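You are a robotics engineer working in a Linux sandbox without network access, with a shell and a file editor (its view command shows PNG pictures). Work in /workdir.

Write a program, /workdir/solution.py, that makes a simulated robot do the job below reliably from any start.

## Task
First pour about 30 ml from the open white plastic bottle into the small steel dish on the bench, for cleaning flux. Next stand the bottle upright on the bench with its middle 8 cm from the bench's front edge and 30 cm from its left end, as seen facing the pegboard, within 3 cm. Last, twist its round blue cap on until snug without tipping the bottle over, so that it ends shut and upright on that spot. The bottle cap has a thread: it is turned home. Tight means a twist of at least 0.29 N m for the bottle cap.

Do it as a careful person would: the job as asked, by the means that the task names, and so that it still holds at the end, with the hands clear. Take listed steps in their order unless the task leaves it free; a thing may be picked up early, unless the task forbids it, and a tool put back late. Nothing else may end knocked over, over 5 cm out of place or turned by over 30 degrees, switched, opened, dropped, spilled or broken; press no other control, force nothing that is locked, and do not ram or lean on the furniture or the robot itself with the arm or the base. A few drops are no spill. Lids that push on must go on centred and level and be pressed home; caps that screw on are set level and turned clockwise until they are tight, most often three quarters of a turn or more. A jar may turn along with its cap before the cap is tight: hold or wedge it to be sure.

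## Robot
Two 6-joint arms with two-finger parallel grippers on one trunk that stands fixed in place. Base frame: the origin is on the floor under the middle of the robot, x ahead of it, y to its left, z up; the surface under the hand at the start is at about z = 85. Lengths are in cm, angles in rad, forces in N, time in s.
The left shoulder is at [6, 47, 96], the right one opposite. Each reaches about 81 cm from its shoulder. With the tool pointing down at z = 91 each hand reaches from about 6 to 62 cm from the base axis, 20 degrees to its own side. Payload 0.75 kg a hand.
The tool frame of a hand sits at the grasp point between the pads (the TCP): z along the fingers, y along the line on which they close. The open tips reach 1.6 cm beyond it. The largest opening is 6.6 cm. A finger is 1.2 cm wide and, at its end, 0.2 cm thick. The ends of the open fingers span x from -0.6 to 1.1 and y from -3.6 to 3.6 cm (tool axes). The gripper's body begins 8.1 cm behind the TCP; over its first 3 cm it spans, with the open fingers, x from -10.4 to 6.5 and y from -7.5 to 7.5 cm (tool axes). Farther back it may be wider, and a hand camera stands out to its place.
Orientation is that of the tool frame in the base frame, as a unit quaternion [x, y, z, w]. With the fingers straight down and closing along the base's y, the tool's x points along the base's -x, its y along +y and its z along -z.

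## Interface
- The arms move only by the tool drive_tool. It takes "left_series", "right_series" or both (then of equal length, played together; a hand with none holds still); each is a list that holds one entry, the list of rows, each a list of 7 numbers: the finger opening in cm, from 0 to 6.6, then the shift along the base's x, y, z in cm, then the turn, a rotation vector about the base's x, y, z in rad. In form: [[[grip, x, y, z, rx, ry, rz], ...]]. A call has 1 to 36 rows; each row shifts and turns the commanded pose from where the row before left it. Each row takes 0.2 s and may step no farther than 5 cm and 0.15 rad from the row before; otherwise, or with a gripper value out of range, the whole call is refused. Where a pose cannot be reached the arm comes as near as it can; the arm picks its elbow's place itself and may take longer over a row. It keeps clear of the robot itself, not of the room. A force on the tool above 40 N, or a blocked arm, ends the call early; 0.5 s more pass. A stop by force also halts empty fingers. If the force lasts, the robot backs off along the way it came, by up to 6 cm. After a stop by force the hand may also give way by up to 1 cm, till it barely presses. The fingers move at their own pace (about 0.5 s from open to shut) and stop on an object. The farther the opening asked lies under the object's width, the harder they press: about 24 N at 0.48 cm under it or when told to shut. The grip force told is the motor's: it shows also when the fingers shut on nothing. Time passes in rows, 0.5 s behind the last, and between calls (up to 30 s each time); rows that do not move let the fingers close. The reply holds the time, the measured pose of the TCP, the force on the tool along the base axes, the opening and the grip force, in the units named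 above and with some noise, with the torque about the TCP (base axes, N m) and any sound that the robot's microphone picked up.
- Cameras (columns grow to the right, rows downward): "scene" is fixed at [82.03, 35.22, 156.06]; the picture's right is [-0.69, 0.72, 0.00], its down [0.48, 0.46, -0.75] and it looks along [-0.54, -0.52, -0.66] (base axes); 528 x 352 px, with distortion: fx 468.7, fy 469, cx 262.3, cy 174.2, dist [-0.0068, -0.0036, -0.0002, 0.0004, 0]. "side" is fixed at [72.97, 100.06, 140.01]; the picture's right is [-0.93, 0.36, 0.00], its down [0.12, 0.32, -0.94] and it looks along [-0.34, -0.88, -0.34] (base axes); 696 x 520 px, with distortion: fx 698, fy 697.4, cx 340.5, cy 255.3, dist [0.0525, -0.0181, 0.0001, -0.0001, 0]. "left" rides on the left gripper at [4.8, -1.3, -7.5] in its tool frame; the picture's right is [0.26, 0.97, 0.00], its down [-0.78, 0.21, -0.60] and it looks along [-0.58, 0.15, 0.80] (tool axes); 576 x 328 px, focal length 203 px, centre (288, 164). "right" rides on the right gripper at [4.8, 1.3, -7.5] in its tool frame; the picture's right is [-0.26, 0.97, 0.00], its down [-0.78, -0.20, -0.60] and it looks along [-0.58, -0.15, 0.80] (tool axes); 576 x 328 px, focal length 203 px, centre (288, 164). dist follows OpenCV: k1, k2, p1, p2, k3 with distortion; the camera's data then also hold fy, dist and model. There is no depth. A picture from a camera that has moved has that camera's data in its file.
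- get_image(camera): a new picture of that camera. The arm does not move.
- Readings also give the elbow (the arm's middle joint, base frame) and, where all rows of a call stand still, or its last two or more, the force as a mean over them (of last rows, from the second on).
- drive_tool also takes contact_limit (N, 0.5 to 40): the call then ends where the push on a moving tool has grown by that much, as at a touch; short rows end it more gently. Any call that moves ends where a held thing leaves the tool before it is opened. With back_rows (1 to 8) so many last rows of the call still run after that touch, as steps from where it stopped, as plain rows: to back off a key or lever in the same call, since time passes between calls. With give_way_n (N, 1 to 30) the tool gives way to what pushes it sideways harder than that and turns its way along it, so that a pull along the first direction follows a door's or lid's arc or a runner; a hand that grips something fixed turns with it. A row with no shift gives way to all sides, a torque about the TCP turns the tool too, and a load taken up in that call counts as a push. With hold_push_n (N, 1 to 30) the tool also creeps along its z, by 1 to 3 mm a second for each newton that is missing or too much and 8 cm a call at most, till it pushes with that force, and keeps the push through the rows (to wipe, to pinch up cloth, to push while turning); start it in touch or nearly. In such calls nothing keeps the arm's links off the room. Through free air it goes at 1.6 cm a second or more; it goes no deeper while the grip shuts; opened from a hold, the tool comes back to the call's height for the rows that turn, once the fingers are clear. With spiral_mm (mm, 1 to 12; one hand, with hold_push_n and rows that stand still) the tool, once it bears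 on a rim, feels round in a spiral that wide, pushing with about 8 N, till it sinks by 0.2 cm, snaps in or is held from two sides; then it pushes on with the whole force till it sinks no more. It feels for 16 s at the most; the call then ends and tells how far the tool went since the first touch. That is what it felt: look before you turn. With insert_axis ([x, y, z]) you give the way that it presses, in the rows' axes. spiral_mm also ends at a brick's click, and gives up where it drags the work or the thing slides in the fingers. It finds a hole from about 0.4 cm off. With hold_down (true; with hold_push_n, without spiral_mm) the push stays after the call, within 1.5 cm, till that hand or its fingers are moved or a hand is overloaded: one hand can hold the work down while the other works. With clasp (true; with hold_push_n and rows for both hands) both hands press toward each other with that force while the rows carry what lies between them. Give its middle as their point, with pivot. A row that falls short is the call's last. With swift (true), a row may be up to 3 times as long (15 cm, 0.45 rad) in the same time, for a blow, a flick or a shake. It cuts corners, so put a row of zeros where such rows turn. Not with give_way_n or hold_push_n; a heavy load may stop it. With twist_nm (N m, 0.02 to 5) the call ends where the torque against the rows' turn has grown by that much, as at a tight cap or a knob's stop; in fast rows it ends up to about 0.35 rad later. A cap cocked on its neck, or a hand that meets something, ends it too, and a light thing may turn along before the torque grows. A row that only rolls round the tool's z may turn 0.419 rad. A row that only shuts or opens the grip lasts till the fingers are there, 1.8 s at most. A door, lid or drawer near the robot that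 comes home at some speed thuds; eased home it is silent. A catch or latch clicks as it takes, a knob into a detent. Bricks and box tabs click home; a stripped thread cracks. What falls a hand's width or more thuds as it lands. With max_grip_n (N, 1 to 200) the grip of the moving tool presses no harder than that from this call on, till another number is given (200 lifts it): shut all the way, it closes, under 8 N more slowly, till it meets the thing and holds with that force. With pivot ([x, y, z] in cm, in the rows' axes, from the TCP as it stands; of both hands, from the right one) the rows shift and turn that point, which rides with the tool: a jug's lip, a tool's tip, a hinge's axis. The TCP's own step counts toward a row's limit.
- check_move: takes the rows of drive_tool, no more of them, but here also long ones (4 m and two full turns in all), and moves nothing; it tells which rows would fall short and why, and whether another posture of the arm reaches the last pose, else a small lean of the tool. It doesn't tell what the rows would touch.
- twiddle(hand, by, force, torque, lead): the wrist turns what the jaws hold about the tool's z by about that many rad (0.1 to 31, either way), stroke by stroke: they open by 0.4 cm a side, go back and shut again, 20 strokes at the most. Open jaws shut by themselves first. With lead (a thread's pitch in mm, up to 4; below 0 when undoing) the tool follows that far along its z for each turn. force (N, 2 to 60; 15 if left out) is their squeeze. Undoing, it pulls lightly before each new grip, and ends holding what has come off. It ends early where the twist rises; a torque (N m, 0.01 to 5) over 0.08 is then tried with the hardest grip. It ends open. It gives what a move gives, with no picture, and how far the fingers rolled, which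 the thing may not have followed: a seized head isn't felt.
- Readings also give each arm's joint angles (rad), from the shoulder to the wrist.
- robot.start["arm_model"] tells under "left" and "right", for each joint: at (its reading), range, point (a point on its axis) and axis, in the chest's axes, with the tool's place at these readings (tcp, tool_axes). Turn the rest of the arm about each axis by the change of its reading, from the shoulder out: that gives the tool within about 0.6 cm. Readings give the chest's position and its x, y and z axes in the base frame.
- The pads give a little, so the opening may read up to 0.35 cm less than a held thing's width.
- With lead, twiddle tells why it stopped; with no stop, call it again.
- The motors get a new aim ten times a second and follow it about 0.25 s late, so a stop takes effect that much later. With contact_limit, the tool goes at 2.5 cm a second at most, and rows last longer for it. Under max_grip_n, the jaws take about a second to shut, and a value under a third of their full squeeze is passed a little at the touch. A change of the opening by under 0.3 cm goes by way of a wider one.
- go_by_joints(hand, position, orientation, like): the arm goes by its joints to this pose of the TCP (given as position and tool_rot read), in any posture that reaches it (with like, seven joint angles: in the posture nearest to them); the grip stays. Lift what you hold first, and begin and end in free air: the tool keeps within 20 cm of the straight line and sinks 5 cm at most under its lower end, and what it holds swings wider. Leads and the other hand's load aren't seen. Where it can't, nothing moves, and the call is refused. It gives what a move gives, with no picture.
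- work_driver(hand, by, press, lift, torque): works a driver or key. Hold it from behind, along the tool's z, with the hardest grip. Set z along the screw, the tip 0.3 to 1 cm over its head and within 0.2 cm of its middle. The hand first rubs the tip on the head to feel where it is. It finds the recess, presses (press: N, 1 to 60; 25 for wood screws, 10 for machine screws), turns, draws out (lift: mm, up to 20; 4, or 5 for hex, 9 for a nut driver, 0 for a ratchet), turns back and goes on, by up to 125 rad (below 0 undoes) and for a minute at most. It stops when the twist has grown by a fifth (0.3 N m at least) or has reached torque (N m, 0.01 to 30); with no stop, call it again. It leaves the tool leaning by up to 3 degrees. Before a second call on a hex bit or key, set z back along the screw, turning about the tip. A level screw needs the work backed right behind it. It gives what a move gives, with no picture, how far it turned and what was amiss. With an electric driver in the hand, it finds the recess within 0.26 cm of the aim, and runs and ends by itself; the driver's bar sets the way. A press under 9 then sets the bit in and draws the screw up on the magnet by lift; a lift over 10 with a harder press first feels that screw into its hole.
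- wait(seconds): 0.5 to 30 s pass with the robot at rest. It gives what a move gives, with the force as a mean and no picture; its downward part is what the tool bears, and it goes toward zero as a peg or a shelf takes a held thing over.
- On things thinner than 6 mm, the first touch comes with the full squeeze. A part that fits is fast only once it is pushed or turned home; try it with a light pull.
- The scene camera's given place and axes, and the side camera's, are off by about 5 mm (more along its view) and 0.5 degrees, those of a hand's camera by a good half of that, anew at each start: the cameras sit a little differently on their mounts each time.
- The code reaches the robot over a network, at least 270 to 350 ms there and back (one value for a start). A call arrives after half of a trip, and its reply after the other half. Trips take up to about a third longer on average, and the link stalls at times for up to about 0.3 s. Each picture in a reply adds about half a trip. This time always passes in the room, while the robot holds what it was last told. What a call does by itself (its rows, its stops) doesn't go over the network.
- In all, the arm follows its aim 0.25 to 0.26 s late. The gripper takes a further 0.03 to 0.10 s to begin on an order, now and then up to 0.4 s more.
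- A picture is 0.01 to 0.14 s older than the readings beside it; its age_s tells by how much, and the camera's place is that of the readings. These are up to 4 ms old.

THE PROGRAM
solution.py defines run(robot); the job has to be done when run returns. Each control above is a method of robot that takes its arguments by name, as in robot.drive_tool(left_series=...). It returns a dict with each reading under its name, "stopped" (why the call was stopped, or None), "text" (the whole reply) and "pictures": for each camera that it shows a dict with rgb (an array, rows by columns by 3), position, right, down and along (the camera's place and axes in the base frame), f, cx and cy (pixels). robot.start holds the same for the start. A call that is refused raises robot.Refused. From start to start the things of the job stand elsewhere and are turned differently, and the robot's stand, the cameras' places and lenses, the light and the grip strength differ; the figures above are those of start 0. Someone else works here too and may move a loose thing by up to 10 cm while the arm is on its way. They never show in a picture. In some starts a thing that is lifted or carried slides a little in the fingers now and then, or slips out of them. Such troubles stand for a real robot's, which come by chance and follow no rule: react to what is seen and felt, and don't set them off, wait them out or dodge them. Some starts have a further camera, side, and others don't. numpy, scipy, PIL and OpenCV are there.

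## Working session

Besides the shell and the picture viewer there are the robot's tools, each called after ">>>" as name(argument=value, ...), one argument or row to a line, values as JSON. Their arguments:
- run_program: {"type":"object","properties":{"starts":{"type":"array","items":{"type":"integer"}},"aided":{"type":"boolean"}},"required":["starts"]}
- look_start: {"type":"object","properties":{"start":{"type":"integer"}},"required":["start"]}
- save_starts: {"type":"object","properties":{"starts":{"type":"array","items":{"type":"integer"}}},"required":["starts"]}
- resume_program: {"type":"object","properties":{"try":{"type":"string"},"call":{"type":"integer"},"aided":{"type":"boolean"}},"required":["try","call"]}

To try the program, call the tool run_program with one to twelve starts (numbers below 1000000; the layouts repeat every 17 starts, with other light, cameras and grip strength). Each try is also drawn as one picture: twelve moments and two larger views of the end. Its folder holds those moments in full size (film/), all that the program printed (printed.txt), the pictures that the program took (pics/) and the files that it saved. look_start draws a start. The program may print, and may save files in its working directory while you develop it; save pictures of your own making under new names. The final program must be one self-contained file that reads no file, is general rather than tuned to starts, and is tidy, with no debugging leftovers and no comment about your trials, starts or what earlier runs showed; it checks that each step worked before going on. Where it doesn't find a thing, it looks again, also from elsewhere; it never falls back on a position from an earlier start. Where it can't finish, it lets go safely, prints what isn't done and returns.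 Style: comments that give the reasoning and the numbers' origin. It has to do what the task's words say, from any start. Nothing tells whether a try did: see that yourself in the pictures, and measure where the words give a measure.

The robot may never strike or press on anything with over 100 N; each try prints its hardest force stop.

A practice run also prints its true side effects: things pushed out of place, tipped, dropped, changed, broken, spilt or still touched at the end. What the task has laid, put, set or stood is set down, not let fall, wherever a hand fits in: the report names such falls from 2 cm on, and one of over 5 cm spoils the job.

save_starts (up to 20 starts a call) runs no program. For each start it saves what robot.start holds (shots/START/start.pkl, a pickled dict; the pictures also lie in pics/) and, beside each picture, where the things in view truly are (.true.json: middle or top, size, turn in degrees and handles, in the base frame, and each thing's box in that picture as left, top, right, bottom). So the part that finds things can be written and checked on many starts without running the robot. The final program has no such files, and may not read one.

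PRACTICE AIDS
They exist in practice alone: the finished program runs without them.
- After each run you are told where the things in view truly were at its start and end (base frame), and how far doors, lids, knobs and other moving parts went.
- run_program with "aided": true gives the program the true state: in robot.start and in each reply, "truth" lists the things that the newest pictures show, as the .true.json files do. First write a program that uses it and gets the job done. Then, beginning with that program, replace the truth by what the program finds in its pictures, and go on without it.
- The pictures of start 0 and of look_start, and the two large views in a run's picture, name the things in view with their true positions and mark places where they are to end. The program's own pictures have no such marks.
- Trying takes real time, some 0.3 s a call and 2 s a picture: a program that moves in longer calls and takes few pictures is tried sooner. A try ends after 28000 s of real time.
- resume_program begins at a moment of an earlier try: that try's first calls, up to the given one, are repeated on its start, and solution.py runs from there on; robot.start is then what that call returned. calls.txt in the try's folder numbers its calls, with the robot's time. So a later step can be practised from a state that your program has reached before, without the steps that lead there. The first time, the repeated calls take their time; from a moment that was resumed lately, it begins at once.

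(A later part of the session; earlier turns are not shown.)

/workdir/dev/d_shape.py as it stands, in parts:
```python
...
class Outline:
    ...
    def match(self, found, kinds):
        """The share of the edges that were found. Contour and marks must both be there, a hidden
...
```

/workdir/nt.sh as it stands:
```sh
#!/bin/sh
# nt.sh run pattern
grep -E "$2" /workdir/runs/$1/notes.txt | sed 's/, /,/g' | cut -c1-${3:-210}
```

>>> run_program(
  starts=[6,7,14,0,4,5,8,9,10,12,16],
  aided=true,
)

```text
start 6: the program ran to its end; ended at 419 s after 240 calls; force stops 0; side effects: none; picture: runs/023_start6/film.png
truly, at the start (base frame, cm): alcohol bottle middle [43.1, -7.4, 91.4], turned 122.0 degrees; steel dish middle [27.5, 5.8, 86.6], turned -124.0 degrees; bench left end top [41.0, 5.0, 85.0], turned -90.0 degrees; bottle cap middle [30.0, -15.0, 85.8], turned -90.0 degrees; tester socket lever middle [53.5, -26.0, 90.1], turned to 0.0 degrees (shut 0.0, open 85.0); windowed chip middle [50.3, -17.2, 85.9], turned -92.0 degrees; spare memory chip middle [50.2, -11.5, 85.8], turned -95.0 degrees; flux brush middle [53.0, 5.0, 86.0], turned -86.0 degrees; chip tray middle [52.2, -15.0, 85.4], turned -90.0 degrees; windowed chip middle [54.1, -17.2, 85.9], turned -87.0 degrees; spare memory chip middle [54.2, -11.5, 85.8], turned -86.0 degrees; test key middle [54.2, -32.0, 87.8], slid to -0.0 (shut 0.0, open 0.2); memory chip tester middle [56.8, -29.0, 87.2], turned -90.0 degrees; block battery middle [60.2, -21.4, 85.8], turned -6.0 degrees; cartridge middle [60.9, 4.8, 86.0], turned -93.0 degrees; block battery middle [62.0, -28.0, 88.8], turned -90.0 degrees
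truly, at the end (base frame, cm): alcohol bottle middle [29.8, -4.6, 91.4], turned 120.0 degrees; steel dish middle [27.5, 5.8, 86.6], turned -124.0 degrees; bench left end top [41.0, 5.0, 85.0], turned -90.0 degrees; bottle cap middle [29.8, -4.6, 97.4], turned 58.0 degrees; tester socket lever middle [53.5, -26.0, 90.1], turned to 0.0 degrees (shut 0.0, open 85.0); windowed chip middle [50.3, -17.2, 85.9], turned -92.0 degrees; spare memory chip middle [50.2, -11.5, 85.8], turned -95.0 degrees; memory chip tester middle [56.8, -29.0, 87.2], turned -90.0 degrees; chip tray middle [52.2, -15.0, 85.4], turned -90.0 degrees; windowed chip middle [54.1, -17.2, 85.9], turned -87.0 degrees; spare memory chip middle [54.2, -11.5, 85.8], turned -86.0 degrees
truly, parts that move: tester socket lever turns from 0 (shut) to 85 (open) degrees: 0 at the start, 0 to 0 on the way, 0 at the end; test key slides from 0 (shut) to 2 (open) mm: -0 at the start, -0 to -0 on the way, -0 at the end; eraser start key slides from 0 (shut) to 2 (open) mm: -0 at the start, -0 to -0 on the way, -0 at the end
Starting afresh: the bottle left the left hand
Done: about 31 ml are poured, the bottle stands on its spot, and its cap is tight.

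start 7: the program ran to its end; ended at 330 s after 189 calls; force stops 0; side effects: none; picture: runs/023_start7/film.png
truly, at the start (base frame, cm): alcohol bottle middle [31.0, 5.3, 91.4], turned 117.0 degrees; steel dish middle [41.8, 14.0, 86.6], turned 7.0 degrees; bench left end top [41.0, 5.0, 85.0], turned -90.0 degrees; bottle cap middle [30.0, -15.0, 85.8], turned -90.0 degrees; flux brush middle [49.2, 12.1, 86.0], turned -86.0 degrees; spare memory chip middle [50.2, -11.5, 85.8], turned -95.0 degrees; windowed chip middle [50.3, -17.2, 85.9], turned -92.0 degrees; chip tray middle [52.2, -15.0, 85.4], turned -90.0 degrees; tester socket lever middle [53.5, -26.1, 90.1], turned to 0.0 degrees (shut 0.0, open 85.0); cartridge middle [60.9, 4.8, 86.0], turned -93.0 degrees; spare memory chip middle [54.2, -11.5, 85.8], turned -86.0 degrees; windowed chip middle [54.1, -17.2, 85.9], turned -87.0 degrees; cartridge middle [60.9, -2.7, 86.0], turned -85.0 degrees; test key middle [54.2, -32.0, 87.8], slid to -0.0 (shut 0.0, open 0.2); memory chip tester middle [56.7, -29.0, 87.2], turned -90.0 degrees; block battery middle [60.1, -21.4, 85.8], turned -6.0 degrees
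truly, at the end (base frame, cm): alcohol bottle middle [29.9, -5.0, 91.4], turned 117.0 degrees; steel dish middle [41.8, 14.0, 86.6], turned 7.0 degrees; bench left end top [41.0, 5.0, 85.0], turned -90.0 degrees; bottle cap middle [29.9, -5.0, 97.4], turned 76.0 degrees; tester socket lever middle [53.5, -26.1, 90.1], turned to 0.0 degrees (shut 0.0, open 85.0); test key middle [54.2, -32.0, 87.8], slid to -0.0 (shut 0.0, open 0.2); windowed chip middle [50.3, -17.2, 85.9], turned -92.0 degrees; flux brush middle [49.2, 12.1, 86.0], turned -86.0 degrees; spare memory chip middle [50.2, -11.5, 85.8], turned -95.0 degrees; memory chip tester middle [56.7, -29.0, 87.2], turned -90.0 degrees; chip tray middle [52.2, -15.0, 85.4], turned -90.0 degrees; windowed chip middle [54.1, -17.2, 85.9], turned -87.0 degrees; spare memory chip middle [54.2, -11.5, 85.8], turned -86.0 degrees
truly, parts that move: tester socket lever turns from 0 (shut) to 85 (open) degrees: 0 at the start, 0 to 0 on the way, 0 at the end; test key slides from 0 (shut) to 2 (open) mm: -0 at the start, -0 to -0 on the way, -0 at the end; eraser drawer slides from 0 (shut) to 85 (open) mm: 0 at the start, 0 to 0 on the way, 0 at the end
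Done: about 35 ml are poured, the bottle stands on its spot, and its cap is tight.

start 14: the program ran to its end; ended at 396 s after 243 calls; force stops 0; side effects: none; picture: runs/023_start14/film.png
truly, at the start (base frame, cm): alcohol bottle middle [40.4, 8.2, 91.4], turned -100.0 degrees; steel dish middle [37.6, 23.3, 86.6], turned -161.0 degrees; bench left end top [41.0, 10.0, 85.0], turned -90.0 degrees; bottle cap middle [30.0, -10.0, 85.8], turned -90.0 degrees; flux brush middle [49.2, 19.0, 86.0], turned -86.0 degrees; spare memory chip middle [50.2, -6.5, 85.8], turned -95.0 degrees; windowed chip middle [50.3, -12.2, 85.9], turned -92.0 degrees; chip tray middle [52.2, -10.0, 85.4], turned -90.0 degrees; tester socket lever middle [53.5, -21.1, 90.1], turned to 0.0 degrees (shut 0.0, open 85.0); spare memory chip middle [54.2, -6.5, 85.8], turned -86.0 degrees; windowed chip middle [54.1, -12.2, 85.9], turned -87.0 degrees; cartridge middle [60.9, 9.8, 86.0], turned -93.0 degrees; test key middle [54.2, -27.0, 87.8], slid to -0.0 (shut 0.0, open 0.2); memory chip tester middle [56.7, -24.0, 87.2], turned -90.0 degrees; block battery middle [60.1, -16.4, 85.8], turned -6.0 degrees; cartridge middle [60.9, 2.3, 86.0], turned -85.0 degrees
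truly, at the end (base frame, cm): alcohol bottle middle [29.4, 0.5, 91.4], turned -98.0 degrees; steel dish middle [37.6, 23.3, 86.6], turned -161.0 degrees; bench left end top [41.0, 10.0, 85.0], turned -90.0 degrees; bottle cap middle [29.4, 0.5, 97.4], turned 86.0 degrees; tester socket lever middle [53.5, -21.1, 90.1], turned to 0.0 degrees (shut 0.0, open 85.0); test key middle [54.2, -27.0, 87.8], slid to -0.0 (shut 0.0, open 0.2); flux brush middle [49.2, 19.0, 86.0], turned -86.0 degrees; windowed chip middle [50.3, -12.2, 85.9], turned -92.0 degrees; memory chip tester middle [56.7, -24.0, 87.2], turned -90.0 degrees; windowed chip middle [54.1, -12.2, 85.9], turned -87.0 degrees; chip tray middle [52.2, -10.0, 85.4], turned -90.0 degrees; spare memory chip middle [50.2, -6.5, 85.8], turned -95.0 degrees
truly, parts that move: tester socket lever turns from 0 (shut) to 85 (open) degrees: 0 at the start, 0 to 0 on the way, 0 at the end; test key slides from 0 (shut) to 2 (open) mm: -0 at the start, -0 to -0 on the way, -0 at the end; eraser start key slides from 0 (shut) to 2 (open) mm: -0 at the start, -0 to -0 on the way, -0 at the end; eraser drawer slides from 0 (shut) to 85 (open) mm: 0 at the start, 0 to 0 on the way, 0 at the end; eraser timer dial turns from 0 (shut) to 270 (open) degrees: 0 at the start, 0 to 0 on the way, 0 at the end
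Starting afresh: the bottle slides in the left hand
Done: about 34 ml are poured, the bottle stands on its spot, and its cap is tight.

start 0: the program ran to its end; ended at 336 s after 205 calls; force stops 0; side effects: none; picture: runs/023_start0/film.png
truly, at the start (base frame, cm): alcohol bottle middle [48.3, -4.0, 91.4], turned 78.0 degrees; steel dish middle [37.6, 10.8, 86.6], turned -155.0 degrees; bench left end top [46.0, 0.0, 85.0], turned -90.0 degrees; bottle cap middle [35.0, -20.0, 85.8], turned -90.0 degrees; spare memory chip middle [55.2, -16.5, 85.8], turned -95.0 degrees; windowed chip middle [55.3, -22.2, 85.9], turned -92.0 degrees; flux brush middle [54.2, -3.2, 86.0], turned -86.0 degrees; chip tray middle [57.2, -20.0, 85.4], turned -90.0 degrees; tester socket lever middle [58.5, -31.1, 90.1], turned to 0.0 degrees (shut 0.0, open 85.0); spare memory chip middle [59.2, -16.5, 85.8], turned -86.0 degrees; windowed chip middle [59.1, -22.2, 85.9], turned -87.0 degrees; test key middle [59.2, -37.0, 87.8], slid to -0.0 (shut 0.0, open 0.2); memory chip tester middle [61.7, -34.0, 87.2], turned -90.0 degrees; block battery middle [65.1, -26.4, 85.8], turned -6.0 degrees; cartridge middle [65.9, -7.7, 86.0], turned -85.0 degrees; cartridge middle [65.9, -0.2, 86.0], turned -93.0 degrees
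truly, at the end (base frame, cm): alcohol bottle middle [34.7, -9.6, 91.4], turned 80.0 degrees; steel dish middle [37.6, 10.8, 86.6], turned -155.0 degrees; bench left end top [46.0, 0.0, 85.0], turned -90.0 degrees; bottle cap middle [34.7, -9.6, 97.4], turned 58.0 degrees; tester socket lever middle [58.5, -31.1, 90.1], turned to 0.0 degrees (shut 0.0, open 85.0); windowed chip middle [55.3, -22.2, 85.9], turned -92.0 degrees; spare memory chip middle [55.2, -16.5, 85.8], turned -95.0 degrees; test key middle [59.2, -37.0, 87.8], slid to -0.0 (shut 0.0, open 0.2); chip tray middle [57.2, -20.0, 85.4], turned -90.0 degrees
truly, parts that move: tester socket lever turns from 0 (shut) to 85 (open) degrees: 0 at the start, 0 to 0 on the way, 0 at the end; test key slides from 0 (shut) to 2 (open) mm: -0 at the start, -0 to -0 on the way, -0 at the end; eraser drawer slides from 0 (shut) to 85 (open) mm: 0 at the start, 0 to 0 on the way, 0 at the end; eraser start key slides from 0 (shut) to 2 (open) mm: -0 at the start, -0 to -0 on the way, -0 at the end; eraser timer dial turns from 0 (shut) to 270 (open) degrees: 0 at the start, 0 to 0 on the way, 0 at the end
Done: about 34 ml are poured, the bottle stands on its spot, and its cap is tight.

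start 4: the program ran to its end; ended at 390 s after 218 calls; force stops 0; side effects: none; picture: runs/023_start4/film.png
truly, at the start (base frame, cm): alcohol bottle middle [42.1, -8.4, 91.4], turned -153.0 degrees; steel dish middle [42.6, 13.4, 86.6], turned 84.0 degrees; bench left end top [41.0, 5.0, 85.0], turned -90.0 degrees; bottle cap middle [30.0, -15.0, 85.8], turned -90.0 degrees; tester socket lever middle [53.5, -26.0, 90.1], turned to 0.0 degrees (shut 0.0, open 85.0); windowed chip middle [50.3, -17.2, 85.9], turned -92.0 degrees; test key middle [54.2, -32.0, 87.8], slid to -0.0 (shut 0.0, open 0.2); spare memory chip middle [50.2, -11.5, 85.8], turned -95.0 degrees; chip tray middle [52.2, -15.0, 85.4], turned -90.0 degrees; windowed chip middle [54.1, -17.2, 85.9], turned -87.0 degrees; memory chip tester middle [56.8, -29.0, 87.2], turned -90.0 degrees; spare memory chip middle [54.2, -11.5, 85.8], turned -86.0 degrees; block battery middle [62.0, -28.0, 88.8], turned -90.0 degrees; block battery middle [60.2, -21.4, 85.8], turned -6.0 degrees; flux brush middle [54.2, 5.0, 86.0], turned -86.0 degrees; eraser timer dial middle [67.4, -21.2, 88.4], turned to 0.0 degrees (shut 0.0, open 270.0)
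truly, at the end (base frame, cm): alcohol bottle middle [30.5, -4.8, 91.4], turned -154.0 degrees; steel dish middle [42.6, 13.4, 86.6], turned 84.0 degrees; bench left end top [41.0, 5.0, 85.0], turned -90.0 degrees; bottle cap middle [30.5, -4.8, 97.4], turned -73.0 degrees; tester socket lever middle [53.5, -26.0, 90.1], turned to 0.0 degrees (shut 0.0, open 85.0); test key middle [54.2, -32.0, 87.8], slid to -0.0 (shut 0.0, open 0.2); windowed chip middle [50.3, -17.2, 85.9], turned -92.0 degrees; memory chip tester middle [56.8, -29.0, 87.2], turned -90.0 degrees; spare memory chip middle [50.2, -11.5, 85.8], turned -95.0 degrees; chip tray middle [52.2, -15.0, 85.4], turned -90.0 degrees; windowed chip middle [54.1, -17.2, 85.9], turned -87.0 degrees; spare memory chip middle [54.2, -11.5, 85.8], turned -86.0 degrees
truly, parts that move: tester socket lever turns from 0 (shut) to 85 (open) degrees: 0 at the start, 0 to 0 on the way, 0 at the end; test key slides from 0 (shut) to 2 (open) mm: -0 at the start, -0 to -0 on the way, -0 at the end; eraser timer dial turns from 0 (shut) to 270 (open) degrees: 0 at the start, 0 to 0 on the way, 0 at the end; eraser start key slides from 0 (shut) to 2 (open) mm: -0 at the start, -0 to -0 on the way, -0 at the end; eraser drawer slides from 0 (shut) to 85 (open) mm: 0 at the start, 0 to 0 on the way, 0 at the end
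Done: about 31 ml are poured, the bottle stands on its spot, and its cap is tight.

start 5: the program ran to its end; ended at 375 s after 209 calls; force stops 0; side effects: none; picture: runs/023_start5/film.png
truly, at the start (base frame, cm): alcohol bottle middle [43.5, -7.2, 91.4], turned -175.0 degrees; steel dish middle [42.9, 14.8, 86.6], turned -78.0 degrees; bench left end top [41.0, 5.0, 85.0], turned -90.0 degrees; bottle cap middle [30.0, -15.0, 85.8], turned -90.0 degrees; flux brush middle [49.2, 1.1, 86.0], turned -86.0 degrees; windowed chip middle [50.3, -17.2, 85.9], turned -92.0 degrees; spare memory chip middle [50.2, -11.5, 85.8], turned -95.0 degrees; chip tray middle [52.2, -15.0, 85.4], turned -90.0 degrees; windowed chip middle [54.1, -17.2, 85.9], turned -87.0 degrees; test key middle [54.2, -32.0, 87.8], slid to -0.0 (shut 0.0, open 0.2); spare memory chip middle [54.2, -11.5, 85.8], turned -86.0 degrees; cartridge middle [60.9, 4.8, 86.0], turned -93.0 degrees; memory chip tester middle [56.7, -29.0, 87.2], turned -90.0 degrees; cartridge middle [60.9, -2.7, 86.0], turned -85.0 degrees; block battery middle [60.1, -21.4, 85.8], turned -6.0 degrees; block battery middle [62.0, -28.1, 88.8], turned -90.0 degrees
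truly, at the end (base frame, cm): alcohol bottle middle [29.9, -5.3, 91.4], turned -176.0 degrees; steel dish middle [42.9, 14.8, 86.6], turned -78.0 degrees; bench left end top [41.0, 5.0, 85.0], turned -90.0 degrees; bottle cap middle [29.9, -5.3, 97.4], turned -87.0 degrees; tester socket lever middle [53.5, -26.1, 90.1], turned to 0.0 degrees (shut 0.0, open 85.0); windowed chip middle [50.3, -17.2, 85.9], turned -92.0 degrees; spare memory chip middle [50.2, -11.5, 85.8], turned -95.0 degrees; chip tray middle [52.2, -15.0, 85.4], turned -90.0 degrees; memory chip tester middle [56.7, -29.0, 87.2], turned -90.0 degrees; windowed chip middle [54.1, -17.2, 85.9], turned -87.0 degrees; spare memory chip middle [54.2, -11.5, 85.8], turned -86.0 degrees
truly, parts that move: test key slides from 0 (shut) to 2 (open) mm: -0 at the start, -0 to -0 on the way, -0 at the end; tester socket lever turns from 0 (shut) to 85 (open) degrees: 0 at the start, 0 to 0 on the way, 0 at the end; eraser drawer slides from 0 (shut) to 85 (open) mm: 0 at the start, 0 to 0 on the way, 0 at the end; eraser timer dial turns from 0 (shut) to 270 (open) degrees: 0 at the start, 0 to 0 on the way, 0 at the end
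Done: about 32 ml are poured, the bottle stands on its spot, and its cap is tight.

start 8: the program ran to its end; ended at 366 s after 212 calls; force stops 0; side effects: none; picture: runs/023_start8/film.png
truly, at the start (base frame, cm): alcohol bottle middle [31.2, 5.2, 91.4], turned -95.0 degrees; steel dish middle [31.4, 14.9, 86.6], turned -29.0 degrees; bench left end top [41.0, 0.0, 85.0], turned -90.0 degrees; bottle cap middle [30.0, -20.0, 85.8], turned -90.0 degrees; flux brush middle [49.2, 8.4, 86.0], turned -86.0 degrees; spare memory chip middle [50.2, -16.5, 85.8], turned -95.0 degrees; windowed chip middle [50.3, -22.2, 85.9], turned -92.0 degrees; chip tray middle [52.2, -20.0, 85.4], turned -90.0 degrees; spare memory chip middle [54.2, -16.5, 85.8], turned -86.0 degrees; windowed chip middle [54.1, -22.2, 85.9], turned -87.0 degrees; cartridge middle [60.9, -7.7, 86.0], turned -85.0 degrees; cartridge middle [60.9, -0.2, 86.0], turned -93.0 degrees; block battery middle [60.1, -26.4, 85.8], turned -6.0 degrees; test key middle [54.2, -37.0, 87.8], slid to -0.0 (shut 0.0, open 0.2); memory chip tester middle [56.7, -34.0, 87.2], turned -90.0 degrees
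truly, at the end (base frame, cm): alcohol bottle middle [29.7, -10.6, 91.4], turned -96.0 degrees; steel dish middle [31.4, 14.9, 86.6], turned -29.0 degrees; bench left end top [41.0, 0.0, 85.0], turned -90.0 degrees; bottle cap middle [29.7, -10.6, 97.4], turned 69.0 degrees; windowed chip middle [50.3, -22.2, 85.9], turned -92.0 degrees; test key middle [54.2, -37.0, 87.8], slid to -0.0 (shut 0.0, open 0.2); spare memory chip middle [50.2, -16.5, 85.8], turned -95.0 degrees; chip tray middle [52.2, -20.0, 85.4], turned -90.0 degrees; windowed chip middle [54.1, -22.2, 85.9], turned -87.0 degrees; memory chip tester middle [56.7, -34.0, 87.2], turned -90.0 degrees; spare memory chip middle [54.2, -16.5, 85.8], turned -86.0 degrees; flux brush middle [49.2, 8.4, 86.0], turned -86.0 degrees
truly, parts that move: test key slides from 0 (shut) to 2 (open) mm: -0 at the start, -0 to -0 on the way, -0 at the end; tester socket lever turns from 0 (shut) to 85 (open) degrees: 0 at the start, 0 to 0 on the way, 0 at the end
Done: about 33 ml are poured, the bottle stands on its spot, and its cap is tight.

start 9: the program ran to its end; ended at 383 s after 215 calls; force stops 0; side effects: none; picture: runs/023_start9/film.png
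truly, at the start (base frame, cm): alcohol bottle middle [48.5, 5.9, 91.4], turned 82.0 degrees; steel dish middle [32.5, 6.5, 86.6], turned 39.0 degrees; bench left end top [46.0, 0.0, 85.0], turned -90.0 degrees; bottle cap middle [35.0, -20.0, 85.8], turned -90.0 degrees; spare memory chip middle [55.2, -16.5, 85.8], turned -95.0 degrees; flux brush middle [57.0, 0.0, 86.0], turned -86.0 degrees; windowed chip middle [55.3, -22.2, 85.9], turned -92.0 degrees; chip tray middle [57.2, -20.0, 85.4], turned -90.0 degrees; spare memory chip middle [59.2, -16.5, 85.8], turned -86.0 degrees; windowed chip middle [59.1, -22.2, 85.9], turned -87.0 degrees
truly, at the end (base frame, cm): alcohol bottle middle [35.8, -10.8, 91.4], turned 74.0 degrees; steel dish middle [32.5, 6.5, 86.6], turned 39.0 degrees; bench left end top [46.0, 0.0, 85.0], turned -90.0 degrees; bottle cap middle [35.8, -10.8, 97.4], turned 18.0 degrees; windowed chip middle [55.3, -22.2, 85.9], turned -92.0 degrees; spare memory chip middle [55.2, -16.5, 85.8], turned -95.0 degrees; chip tray middle [57.2, -20.0, 85.4], turned -90.0 degrees
truly, parts that move: test key slides from 0 (shut) to 2 (open) mm: -0 at the start, -0 to -0 on the way, -0 at the end; tester socket lever turns from 0 (shut) to 85 (open) degrees: 0 at the start, 0 to 0 on the way, 0 at the end; eraser start key slides from 0 (shut) to 2 (open) mm: -0 at the start, -0 to -0 on the way, -0 at the end; eraser drawer slides from 0 (shut) to 85 (open) mm: 0 at the start, 0 to 0 on the way, 0 at the end; eraser timer dial turns from 0 (shut) to 270 (open) degrees: 0 at the start, 0 to 0 on the way, 0 at the end
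Done: about 32 ml are poured, the bottle stands on its spot, and its cap is tight.

start 10: the program ran to its end; ended at 362 s after 213 calls; force stops 0; side effects: none; picture: runs/023_start10/film.png
truly, at the start (base frame, cm): alcohol bottle middle [44.8, -1.0, 91.4], turned -100.0 degrees; steel dish middle [33.4, 5.9, 86.6], turned -134.0 degrees; bench left end top [41.0, 5.0, 85.0], turned -90.0 degrees; bottle cap middle [30.0, -15.0, 85.8], turned -90.0 degrees; flux brush middle [52.4, 5.0, 86.0], turned -86.0 degrees; tester socket lever middle [53.5, -26.0, 90.1], turned to 0.0 degrees (shut 0.0, open 85.0); windowed chip middle [50.3, -17.2, 85.9], turned -92.0 degrees; spare memory chip middle [50.2, -11.5, 85.8], turned -95.0 degrees; chip tray middle [52.2, -15.0, 85.4], turned -90.0 degrees; windowed chip middle [54.1, -17.2, 85.9], turned -87.0 degrees; test key middle [54.2, -32.0, 87.8], slid to -0.0 (shut 0.0, open 0.2); spare memory chip middle [54.2, -11.5, 85.8], turned -86.0 degrees; cartridge middle [60.9, 4.8, 86.0], turned -93.0 degrees; memory chip tester middle [56.8, -29.0, 87.2], turned -90.0 degrees; cartridge middle [60.9, -2.7, 86.0], turned -85.0 degrees; block battery middle [60.2, -21.4, 85.8], turned -6.0 degrees
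truly, at the end (base frame, cm): alcohol bottle middle [30.1, -5.0, 91.4], turned -116.0 degrees; steel dish middle [33.4, 5.9, 86.6], turned -134.0 degrees; bench left end top [41.0, 5.0, 85.0], turned -90.0 degrees; bottle cap middle [30.1, -5.0, 97.4], turned 78.0 degrees; tester socket lever middle [53.5, -26.0, 90.1], turned to 0.0 degrees (shut 0.0, open 85.0); test key middle [54.2, -32.0, 87.8], slid to -0.0 (shut 0.0, open 0.2); windowed chip middle [50.3, -17.2, 85.9], turned -92.0 degrees; spare memory chip middle [50.2, -11.5, 85.8], turned -95.0 degrees; memory chip tester middle [56.8, -29.0, 87.2], turned -90.0 degrees; chip tray middle [52.2, -15.0, 85.4], turned -90.0 degrees; windowed chip middle [54.1, -17.2, 85.9], turned -87.0 degrees
truly, parts that move: tester socket lever turns from 0 (shut) to 85 (open) degrees: 0 at the start, 0 to 0 on the way, 0 at the end; test key slides from 0 (shut) to 2 (open) mm: -0 at the start, -0 to -0 on the way, -0 at the end; eraser start key slides from 0 (shut) to 2 (open) mm: -0 at the start, -0 to -0 on the way, -0 at the end; eraser drawer slides from 0 (shut) to 85 (open) mm: 0 at the start, 0 to 0 on the way, 0 at the end
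Done: about 28 ml are poured, the bottle stands on its spot, and its cap is tight.

start 12: the program ran to its end; ended at 387 s after 224 calls; force stops 0; side effects: none; picture: runs/023_start12/film.png
truly, at the start (base frame, cm): alcohol bottle middle [42.9, -9.6, 91.4], turned -93.0 degrees; steel dish middle [31.8, 4.2, 86.6], turned 174.0 degrees; bench left end top [41.0, 5.0, 85.0], turned -90.0 degrees; bottle cap middle [30.0, -15.0, 85.8], turned -90.0 degrees; flux brush middle [49.2, -0.1, 86.0], turned -86.0 degrees; spare memory chip middle [50.2, -11.5, 85.8], turned -95.0 degrees; tester socket lever middle [53.5, -26.0, 90.1], turned to 0.0 degrees (shut 0.0, open 85.0); windowed chip middle [50.3, -17.2, 85.9], turned -92.0 degrees; spare memory chip middle [54.2, -11.5, 85.8], turned -86.0 degrees; chip tray middle [52.2, -15.0, 85.4], turned -90.0 degrees; test key middle [54.2, -32.0, 87.8], slid to -0.0 (shut 0.0, open 0.2); windowed chip middle [54.1, -17.2, 85.9], turned -87.0 degrees; cartridge middle [60.9, 4.8, 86.0], turned -93.0 degrees; cartridge middle [60.9, -2.7, 86.0], turned -85.0 degrees; memory chip tester middle [56.8, -29.0, 87.2], turned -90.0 degrees; block battery middle [60.2, -21.4, 85.8], turned -6.0 degrees
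truly, at the end (base frame, cm): alcohol bottle middle [29.6, -5.0, 91.4], turned -90.0 degrees; steel dish middle [31.8, 4.2, 86.6], turned 175.0 degrees; bench left end top [41.0, 5.0, 85.0], turned -90.0 degrees; bottle cap middle [29.6, -5.0, 97.4], turned -89.0 degrees; tester socket lever middle [53.5, -26.0, 90.1], turned to 0.0 degrees (shut 0.0, open 85.0); windowed chip middle [50.3, -17.2, 85.9], turned -92.0 degrees; spare memory chip middle [50.2, -11.5, 85.8], turned -95.0 degrees; memory chip tester middle [56.8, -29.0, 87.2], turned -90.0 degrees; chip tray middle [52.2, -15.0, 85.4], turned -90.0 degrees; windowed chip middle [54.1, -17.2, 85.9], turned -87.0 degrees; spare memory chip middle [54.2, -11.5, 85.8], turned -86.0 degrees
truly, parts that move: tester socket lever turns from 0 (shut) to 85 (open) degrees: 0 at the start, 0 to 0 on the way, 0 at the end; test key slides from 0 (shut) to 2 (open) mm: -0 at the start, -0 to -0 on the way, -0 at the end
Done: about 29 ml are poured, the bottle stands on its spot, and its cap is tight.

start 16: the program ran to its end; ended at 369 s after 214 calls; force stops 0; side effects: none; picture: runs/023_start16/film.png
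truly, at the start (base frame, cm): alcohol bottle middle [41.8, 9.1, 91.4], turned -78.0 degrees; steel dish middle [29.5, 22.1, 86.6], turned 128.0 degrees; bench left end top [41.0, 10.0, 85.0], turned -90.0 degrees; bottle cap middle [30.0, -10.0, 85.8], turned -90.0 degrees; flux brush middle [49.2, 16.4, 86.0], turned -86.0 degrees; spare memory chip middle [50.2, -6.5, 85.8], turned -95.0 degrees; windowed chip middle [50.3, -12.2, 85.9], turned -92.0 degrees; chip tray middle [52.2, -10.0, 85.4], turned -90.0 degrees; spare memory chip middle [54.2, -6.5, 85.8], turned -86.0 degrees; windowed chip middle [54.1, -12.2, 85.9], turned -87.0 degrees; test key middle [54.2, -27.0, 87.8], slid to -0.0 (shut 0.0, open 0.2); cartridge middle [60.9, 9.8, 86.0], turned -93.0 degrees; memory chip tester middle [56.7, -24.0, 87.2], turned -90.0 degrees; block battery middle [60.1, -16.4, 85.8], turned -6.0 degrees; cartridge middle [60.9, 2.3, 86.0], turned -85.0 degrees; block battery middle [62.0, -23.1, 88.8], turned -90.0 degrees
truly, at the end (base frame, cm): alcohol bottle middle [28.8, 0.3, 91.4], turned -86.0 degrees; steel dish middle [29.5, 22.1, 86.6], turned 128.0 degrees; bench left end top [41.0, 10.0, 85.0], turned -90.0 degrees; bottle cap middle [28.8, 0.3, 97.4], turned 75.0 degrees; tester socket lever middle [53.5, -21.1, 90.1], turned to 0.0 degrees (shut 0.0, open 85.0); test key middle [54.2, -27.0, 87.8], slid to -0.0 (shut 0.0, open 0.2); flux brush middle [49.2, 16.4, 86.0], turned -86.0 degrees; windowed chip middle [50.3, -12.2, 85.9], turned -92.0 degrees; memory chip tester middle [56.7, -24.0, 87.2], turned -90.0 degrees; windowed chip middle [54.1, -12.2, 85.9], turned -87.0 degrees; chip tray middle [52.2, -10.0, 85.4], turned -90.0 degrees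; spare memory chip middle [50.2, -6.5, 85.8], turned -95.0 degrees
truly, parts that move: test key slides from 0 (shut) to 2 (open) mm: -0 at the start, -0 to -0 on the way, -0 at the end; eraser drawer slides from 0 (shut) to 85 (open) mm: 0 at the start, 0 to 0 on the way, 0 at the end; tester socket lever turns from 0 (shut) to 85 (open) degrees: 0 at the start, 0 to 0 on the way, 0 at the end; eraser timer dial turns from 0 (shut) to 270 (open) degrees: 0 at the start, 0 to 0 on the way, 0 at the end; eraser start key slides from 0 (shut) to 2 (open) mm: -0 at the start, -0 to -0 on the way, -0 at the end
Done: about 28 ml are poured, the bottle stands on its spot, and its cap is tight.
```

```bash
cd /workdir; ls runs | tail -12; for r in 6 14; do echo == $r; grep "TROUBLE" -B5 -A3 runs/023_start$r/notes.txt | sed 's/, /,/g' | cut -c1-200; done
```

```text
022_start7
023_start0
023_start10
023_start12
023_start14
023_start16
023_start4
023_start5
023_start6
023_start7
023_start8
023_start9
== 6
70 c28 p13   hold left [5.66,0.02,2.95] [-0.88,-0.0,-0.47] 0.57 slid 0.04 <b [43.1,-7.6,95.7] t1 y122>
72 c30 p14   hold left [5.67,0.01,2.96] [-0.88,-0.0,-0.47] 0.6 slid 0.04 <b [43.1,-7.7,96.8] t1 y121>
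72 c30 p14  pour plan -63.05 -63.05 0.23 23.71 50.0 26 4.59
72 c30 p14   travel left [24.67,10.22,97.59] 2.5 [2.0,2.5,2.5,2.5,2.5]
75 c31 p14   ! drive_tool stopped in row 8 (left hand): the held thing left the tool; the commanded pose is now the measured one {}
75 c31 p14 TROUBLE the bottle left the left hand <b [43.9,-7.4,91.4] t0 y113> <c [30.0,-15.0,85.8] t0 y-90> <d [27.5,5.8,86.6] t0 y-124>
87 c39 p18  candidates dish [26.73,6.19,1.14] [71.93,-12.43,0.36] [67.35,-15.59,0.32] <d [27.5,5.8,86.6] t0 y-124>
97 c40 p18   way -25.0 0.37 4.58
101 c42 p19  locate bottle [41.4,-9.0,85.06] [43.31,-9.04,85.72] [-0.06,0.02,1.0] 0.61 <b [43.9,-7.4,91.4] t0 y113>
== 14
58 c18 p8  near [40.6,8.96,91.47] [[40.57,8.65,85.5],[-0.36,-0.07],0.55] <b [40.4,8.2,91.4] t0 y-100>
61 c19 p8    settle left [0.04,-0.03,-0.09] [0.2,-0.07,-0.25]
63 c21 p9   hold left [5.66,-0.01,2.98] [-0.89,0.0,-0.46] 0.53 slid 0.05 <b [40.4,8.2,91.4] t0 y-100>
65 c23 p10   hold left [5.6,0.04,2.97] [-0.89,-0.0,-0.46] 0.51 slid 0.07 <b [40.4,8.2,92.5] t0 y-99>
66 c25 p11   hold left [7.7,-0.13,3.96] [-0.9,0.01,-0.44] 0.59 slid 2.28 <b [40.7,8.0,91.4] t0 y-99>
66 c25 p11 TROUBLE the bottle slides in the left hand <b [40.7,8.0,91.4] t0 y-99> <c [30.0,-10.0,85.8] t0 y-90> <d [37.6,23.3,86.6] t0 y-161>
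79 c28 p11   way -20.0 0.39 5.69
83 c30 p12  locate bottle [40.53,8.69,85.49] [40.18,8.93,85.3] [0.0,-0.0,1.0] 0.64 <b [40.6,7.8,91.4] t0 y-99>
83 c31 p13  spot scene [41.09,7.61,85.02] 0.35 [29.66,0.27,85.0] arm [40.18,8.93,85.0] <b [40.6,7.8,91.4] t0 y-99>
```

```bash
cd /workdir && cat > dev/margins.py <<'EOF'
import sys,re,glob,ast,numpy as np
def nums(l): 
    l=re.sub(r'<.*','',l); return [float(x) for x in re.findall(r'(?<![a-z\d])-?\d+\.?\d*(?:e-?\d+)?',l.split(' ',3)[3])]
for d in sum((sorted(glob.glob(f'/workdir/runs/{p}*')) for p in sys.argv[1:]),[]):
    L=open(d+'/notes.txt').read().splitlines()
    def get(k): return [nums(l) for l in L if re.match(r'\d+ c\d+ p-?\d+ +'+k+r'\b',l)]
    def mn(k,i): 
        v=[x[i] for x in get(k) if len(x)>max(i,-i-1)]; return '%.2f'%min(v) if v else '-'
    print(d[14:].ljust(14),'locB',mn('locate bottle',9),'near',mn('near',-1),'hL',mn('hold left',6),'dish',mn('locate dish',9),'rim',mn('tilt',4),'lip',mn('lip',10),'locC',mn('locate cap',9),'cap',mn('cap',8),'hR',mn('hold right',6),'neck',mn('mouth',5),
      'bench',[x[3] for x in get('bench')],'room',[x[-1] for x in get('pick')][:1],'touch',[x[2] for x in get('touch')],'in',[round(float(np.hypot(*x[:2])),1) for x in get('in')],'snug',len(get('snug')),max([x[1] for x in get('snug')]+[0]),'shut',[x[2] for x in get('shut')],'ml',[round(x[0]) for x in get('poured')])
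EOF
python3 dev/margins.py 023 022
```

```text
023_start0     locB 0.52 near 0.49 hL 0.48 dish 0.71 rim 0.66 lip 0.45 locC 0.95 cap 0.78 hR 0.75 neck 0.71 bench [0.29] room [2.78] touch [0.83] in [1.5] snug 5 0.47 shut [1.32] ml [34]
023_start10    locB 0.61 near 0.53 hL 0.49 dish 0.67 rim 0.64 lip 0.44 locC 0.95 cap 0.78 hR 0.74 neck 0.66 bench [0.02] room [1.75] touch [0.98] in [1.6] snug 10 0.42 shut [1.32] ml [28]
023_start12    locB 0.54 near 0.52 hL 0.50 dish 0.66 rim 0.64 lip 0.25 locC 0.94 cap 0.73 hR 0.64 neck 0.50 bench [-0.06] room [3.14] touch [0.48, -0.32, 0.95] in [1.5] snug 6 0.49 shut [1.31] ml [29]
023_start14    locB 0.62 near 0.51 hL 0.47 dish 0.68 rim 0.66 lip 0.33 locC 0.93 cap 0.73 hR 0.68 neck 0.55 bench [-0.02] room [2.25] touch [-0.13, 0.95] in [1.5] snug 4 0.47 shut [1.46] ml [34]
023_start16    locB 0.61 near 0.53 hL 0.48 dish 0.74 rim 0.64 lip 0.34 locC 0.93 cap 0.79 hR 0.74 neck 0.61 bench [-0.09] room [2.65] touch [0.92] in [1.7] snug 11 0.46 shut [1.34] ml [28]
023_start4     locB 0.61 near 0.51 hL 0.50 dish 0.68 rim 0.67 lip 0.46 locC 0.95 cap 0.82 hR 0.71 neck 0.59 bench [0.4] room [2.08] touch [0.01, 1.12] in [1.6] snug 5 0.45 shut [1.37] ml [31]
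023_start5     locB 0.63 near 0.52 hL 0.50 dish 0.75 rim 0.68 lip 0.44 locC 0.95 cap 0.82 hR 0.77 neck 0.69 bench [-0.11] room [3.05] touch [0.92] in [0.6] snug 5 0.46 shut [1.36] ml [32]
023_start6     locB 0.60 near 0.50 hL 0.47 dish 0.54 rim 0.54 lip 0.34 locC 0.93 cap 0.73 hR 0.70 neck 0.54 bench [0.97] room [1.19] touch [0.19, 0.96] in [2.1] snug 5 0.48 shut [1.23] ml [31]
023_start7     locB 0.59 near 0.50 hL 0.51 dish 0.69 rim 0.69 lip 0.38 locC 0.94 cap 0.79 hR 0.78 neck 0.68 bench [0.55] room [2.27] touch [0.73] in [0.5] snug 7 0.46 shut [1.42] ml [35]
023_start8     locB 0.50 near 0.48 hL 0.47 dish 0.68 rim 0.63 lip 0.29 locC 0.94 cap 0.78 hR 0.73 neck 0.69 bench [0.22] room [0.89] touch [1.0] in [1.3] snug 7 0.47 shut [1.32] ml [33]
023_start9     locB 0.61 near 0.54 hL 0.51 dish 0.66 rim 0.65 lip 0.37 locC 0.94 cap 0.71 hR 0.60 neck 0.61 bench [0.53] room [16.88] touch [1.02] in [1.9] snug 6 0.48 shut [1.34] ml [32]
022_start1     locB 0.48 near 0.50 hL 0.49 dish 0.71 rim 0.67 lip 0.35 locC 0.94 cap 0.80 hR 0.71 neck 0.68 bench [] room [17.29] touch [0.88] in [3.1] snug 6 0.46 shut [1.29] ml [30]
022_start11    locB 0.55 near 0.51 hL 0.47 dish 0.71 rim 0.68 lip 0.30 locC 0.95 cap 0.78 hR 0.74 neck 0.67 bench [] room [1.86] touch [0.95] in [1.9] snug 4 0.46 shut [1.32] ml [35]
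022_start13    locB 0.58 near 0.53 hL 0.51 dish 0.70 rim 0.71 lip 0.24 locC 0.95 cap 0.73 hR 0.69 neck 0.67 bench [] room [0.9] touch [0.82] in [2.7] snug 5 0.45 shut [1.42] ml [31]
022_start15    locB 0.59 near 0.50 hL 0.48 dish 0.65 rim 0.63 lip 0.29 locC 0.95 cap 0.77 hR 0.74 neck 0.57 bench [] room [1.64] touch [-0.03, 1.09] in [1.8] snug 5 0.45 shut [1.29] ml [30]
022_start6     locB 0.59 near 0.48 hL 0.47 dish 0.60 rim 0.63 lip 0.35 locC 0.93 cap 0.89 hR - neck - bench [] room [0.93] touch [] in [] snug 0 0 shut [] ml [32]
022_start7     locB 0.57 near 0.49 hL 0.50 dish 0.69 rim 0.67 lip 0.41 locC 0.93 cap 0.90 hR - neck - bench [] room [1.88] touch [] in [] snug 0 0 shut [] ml [32]
```

```bash
cd /workdir && for d in runs/02[23]*; do grep -H " hold " $d/notes.txt | awk -v d=${d#runs/} '{for(i=1;i<=NF;i++) if($i=="slid" && $(i+1)>0.33) {sub(/.*notes.txt:/,""); print d, $0}}'; done | sed 's/, /,/g' | cut -c1-170 | head -30; echo; ./nt.sh 023_start12 "mouth|touch| rim| in " 190; ./nt.sh 023_start7 "mouth|touch| rim| in " 190; ./nt.sh 023_start10 "snug" 100 | awk '{printf "%s:%s ",$5,$6}'; echo; ./nt.sh 023_start16 "snug" 100 | awk '{printf "%s:%s ",$5,$6}'; echo; for r in 16 9; do ./nt.sh 023_start$r "edges| spot|down|stood" 170; done
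```

```text
022_start1 81 c32 p14   hold left [5.42,-0.08,2.86] [-0.87,0.01,-0.5] 0.6 slid 0.55 <b [39.3,23.2,97.5] t31 y-104>
022_start1 260 c145 p60   hold right [-0.09,-0.24,2.45] [-0.0,0.01,-1.0] 0.75 slid 0.47 <c [35.9,-5.9,105.3] t2 y-91>
022_start13 232 c139 p61   hold left [5.36,0.12,1.63] [-0.97,-0.01,-0.25] 0.52 slid 0.37 <b [30.6,-0.5,91.4] t0 y-79>
022_start15 58 c19 p9   hold left [5.29,-0.23,2.91] [-0.88,-0.0,-0.47] 0.53 slid 0.35 <b [32.2,2.5,91.4] t1 y24>
022_start15 80 c32 p14   hold left [5.5,-0.05,3.21] [-0.86,-0.0,-0.51] 0.58 slid 0.53 <b [28.3,22.2,97.6] t30 y-2>
022_start15 158 c93 p43   hold left [5.67,-0.07,3.65] [-0.84,0.0,-0.54] 0.51 slid 0.47 <b [30.0,-4.9,96.0] t3 y25>
022_start6 125 c69 p32   hold left [5.56,0.11,3.57] [-0.87,-0.01,-0.49] 0.64 slid 0.53 <b [24.1,12.1,91.5] t77 y44>
022_start6 300 c163 p66   hold left [5.44,-0.03,2.88] [-0.9,0.01,-0.44] 0.57 slid 0.4 <b [29.9,-4.4,91.4] t0 y120>
022_start6 440 c239 p92   hold left [5.57,0.03,1.48] [-0.97,-0.0,-0.23] 0.48 slid 0.34 <b [30.2,-4.6,91.4] t0 y121>
022_start6 513 c273 p103   hold left [5.69,0.03,1.49] [-0.98,-0.01,-0.21] 0.49 slid 0.45 <b [30.2,-4.7,91.4] t0 y120>
023_start14 66 c25 p11   hold left [7.7,-0.13,3.96] [-0.9,0.01,-0.44] 0.59 slid 2.28 <b [40.7,8.0,91.4] t0 y-99>
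023_start14 101 c41 p17   hold left [5.47,-0.03,3.04] [-0.9,-0.0,-0.45] 0.53 slid 0.42 <b [40.6,7.8,91.4] t0 y-99>
023_start14 122 c54 p22   hold left [5.87,-0.01,3.24] [-0.89,0.0,-0.45] 0.63 slid 0.43 <b [34.0,25.9,97.3] t24 y-115>
023_start6 144 c68 p30   hold left [5.8,0.02,3.5] [-0.85,-0.0,-0.53] 0.61 slid 0.74 <b [24.8,11.2,98.1] t26 y72>
023_start6 163 c81 p37   hold left [5.48,0.05,4.25] [-0.79,-0.01,-0.61] 0.58 slid 0.81 <b [25.8,12.2,90.9] t67 y53>

263 c157 p63  mouth [29.91,-4.38,98.39] [-0.73,-0.73] 0.67 cap [30.84,-4.15,104.57] <c [31.1,-4.4,105.3] t4 y170> <b [30.0,-4.9,91.5] t0 y-89>
268 c160 p64  mouth [29.84,-4.58,98.34] [0.11,-0.18] 0.63 cap [29.95,-4.63,100.33] <c [30.3,-4.9,101.1] t2 y169> <b [30.0,-4.9,91.5] t0 y-89>
278 c167 p64  touch [-0.1,0.02,0.48] <c [30.1,-4.9,98.3] t2 y169> <b [30.0,-4.9,91.6] t0 y-89>
278 c168 p65  mouth [29.81,-4.63,98.29] [0.01,-0.05] 0.5 cap [29.67,-4.64,97.46] <c [30.1,-4.9,98.3] t2 y169> <b [30.0,-4.9,91.6] t0 y-89>
278 c168 p65  rim [0.31,0.05,0.0] dz 0.83 drift [-0.04,-0.01,-0.0]
294 c176 p65  touch [-0.05,-0.05,-0.32] <c [29.8,-4.9,98.6] t4 y169> <b [30.0,-4.8,91.4] t1 y-89>
294 c177 p66  mouth [29.61,-4.52,98.24] [-0.93,0.13] 0.54 cap [29.44,-4.68,97.82] <c [29.8,-4.9,98.6] t4 y169> <b [30.0,-4.8,91.4] t1 y-89>
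294 c177 p66  rim [-0.04,0.11,0.0] dz 0.42 drift [0.05,0.06,0.0]
308 c187 p66  touch [0.16,-0.02,0.95] <c [29.7,-4.8,97.7] t3 y169> <b [29.9,-4.8,91.5] t3 y-88>
308 c188 p67  in [-1.07,-1.01] 0.69
358 c208 p70   ! drive_tool stopped in row 21 (right hand): the torque grew by the amount asked; the commanded pose is now the measured one {}
247 c148 p60  mouth [30.03,-4.98,98.29] [-1.2,0.91] 0.72 cap [30.09,-4.06,104.95] <c [30.4,-4.2,105.8] t2 y-26> <b [30.1,-5.1,91.5] t0 y118>
252 c151 p61  mouth [29.84,-4.91,98.14] [0.03,-0.21] 0.68 cap [29.85,-4.94,100.12] <c [30.2,-5.1,101.0] t2 y-27> <b [30.1,-5.1,91.6] t0 y118>
261 c157 p61  touch [-0.06,0.09,0.73] <c [30.1,-5.2,98.0] t2 y-26> <b [30.1,-5.1,91.6] t0 y117>
261 c158 p62  in [-0.4,-0.3] 0.8
300 c172 p65   ! drive_tool stopped in row 22 (right hand): the torque grew by the amount asked; the commanded pose is now the measured one {}
1.87:0.06 1.87:0.34 1.89:0.29 1.9:0.32 1.92:0.37 1.94:0.27 1.95:0.4 1.96:0.4 1.98:0.4 2.0:0.42 
1.92:0.11 1.92:0.25 1.93:0.37 1.95:0.37 1.96:0.35 1.99:0.29 2.0:0.34 2.02:0.35 2.03:0.37 2.05:0.4 2.06:0.46 
5 c6 p3  edges scene None
5 c6 p3  edges side [28.81,-0.21,85.0]
42 c10 p5  spot side [41.26,8.11,84.78] 0.65 [28.81,-0.21,85.0] arm [41.48,9.68,85.0] <b [41.8,9.1,91.4] t0 y-78>
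190 c114 p48  down [29.62,0.87,84.88] [-0.32,0.09] <b [28.8,-0.2,91.4] t1 y-82>
202 c120 p50  spot side [28.25,-1.43,84.75] 0.68 [28.81,-0.21,85.0] arm [29.64,0.88,84.87] <b [28.9,-0.2,91.4] t0 y-82>
202 c120 p50  stood [29.64,0.88,84.87] [30.11,1.61,84.87] <b [28.9,-0.2,91.4] t0 y-82>
208 c123 p52  spot side [28.26,-1.41,84.75] 0.69 [28.81,-0.21,85.0] arm [29.34,1.32,85.0] <b [28.9,-0.2,91.4] t0 y-82>
368 c214 p73  spot side [28.21,-0.88,84.76] 0.65 [28.81,-0.21,85.0] arm [29.6,1.35,84.85] <b [28.8,0.3,91.4] t0 y-86>
368 c214 p73  stood [29.6,1.35,84.85] [30.13,1.56,84.85] <b [28.8,0.3,91.4] t0 y-86>
8 c6 p3  edges scene [35.99,-11.11,85.0]
8 c6 p3  edges side [34.28,-10.3,85.0]
46 c10 p5  spot scene [48.94,5.24,85.08] 0.46 [35.99,-11.11,85.0] arm [48.38,6.4,85.0] <b [48.5,5.9,91.4] t0 y82>
242 c146 p57  down [35.39,-11.27,85.29] [-0.49,0.21] <b [35.7,-10.9,91.4] t0 y74>
253 c151 p59  spot scene [36.51,-11.75,85.11] 0.47 [35.99,-11.11,85.0] arm [35.4,-11.28,85.32] <b [35.8,-10.9,91.4] t0 y74>
253 c151 p59  stood [35.4,-11.28,85.32] [34.96,-10.66,85.32] <b [35.8,-10.9,91.4] t0 y74>
259 c154 p61  spot scene [36.51,-11.76,85.12] 0.48 [35.99,-11.11,85.0] arm [35.84,-11.18,85.0] <b [35.8,-10.9,91.4] t0 y74>
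382 c215 p74  spot scene [36.59,-11.65,85.11] 0.41 [35.99,-11.11,85.0] arm [35.11,-11.41,85.34] <b [35.8,-10.8,91.4] t0 y74>
382 c215 p74  stood [35.11,-11.41,85.34] [34.59,-10.89,85.34] <b [35.8,-10.8,91.4] t0 y74>
```

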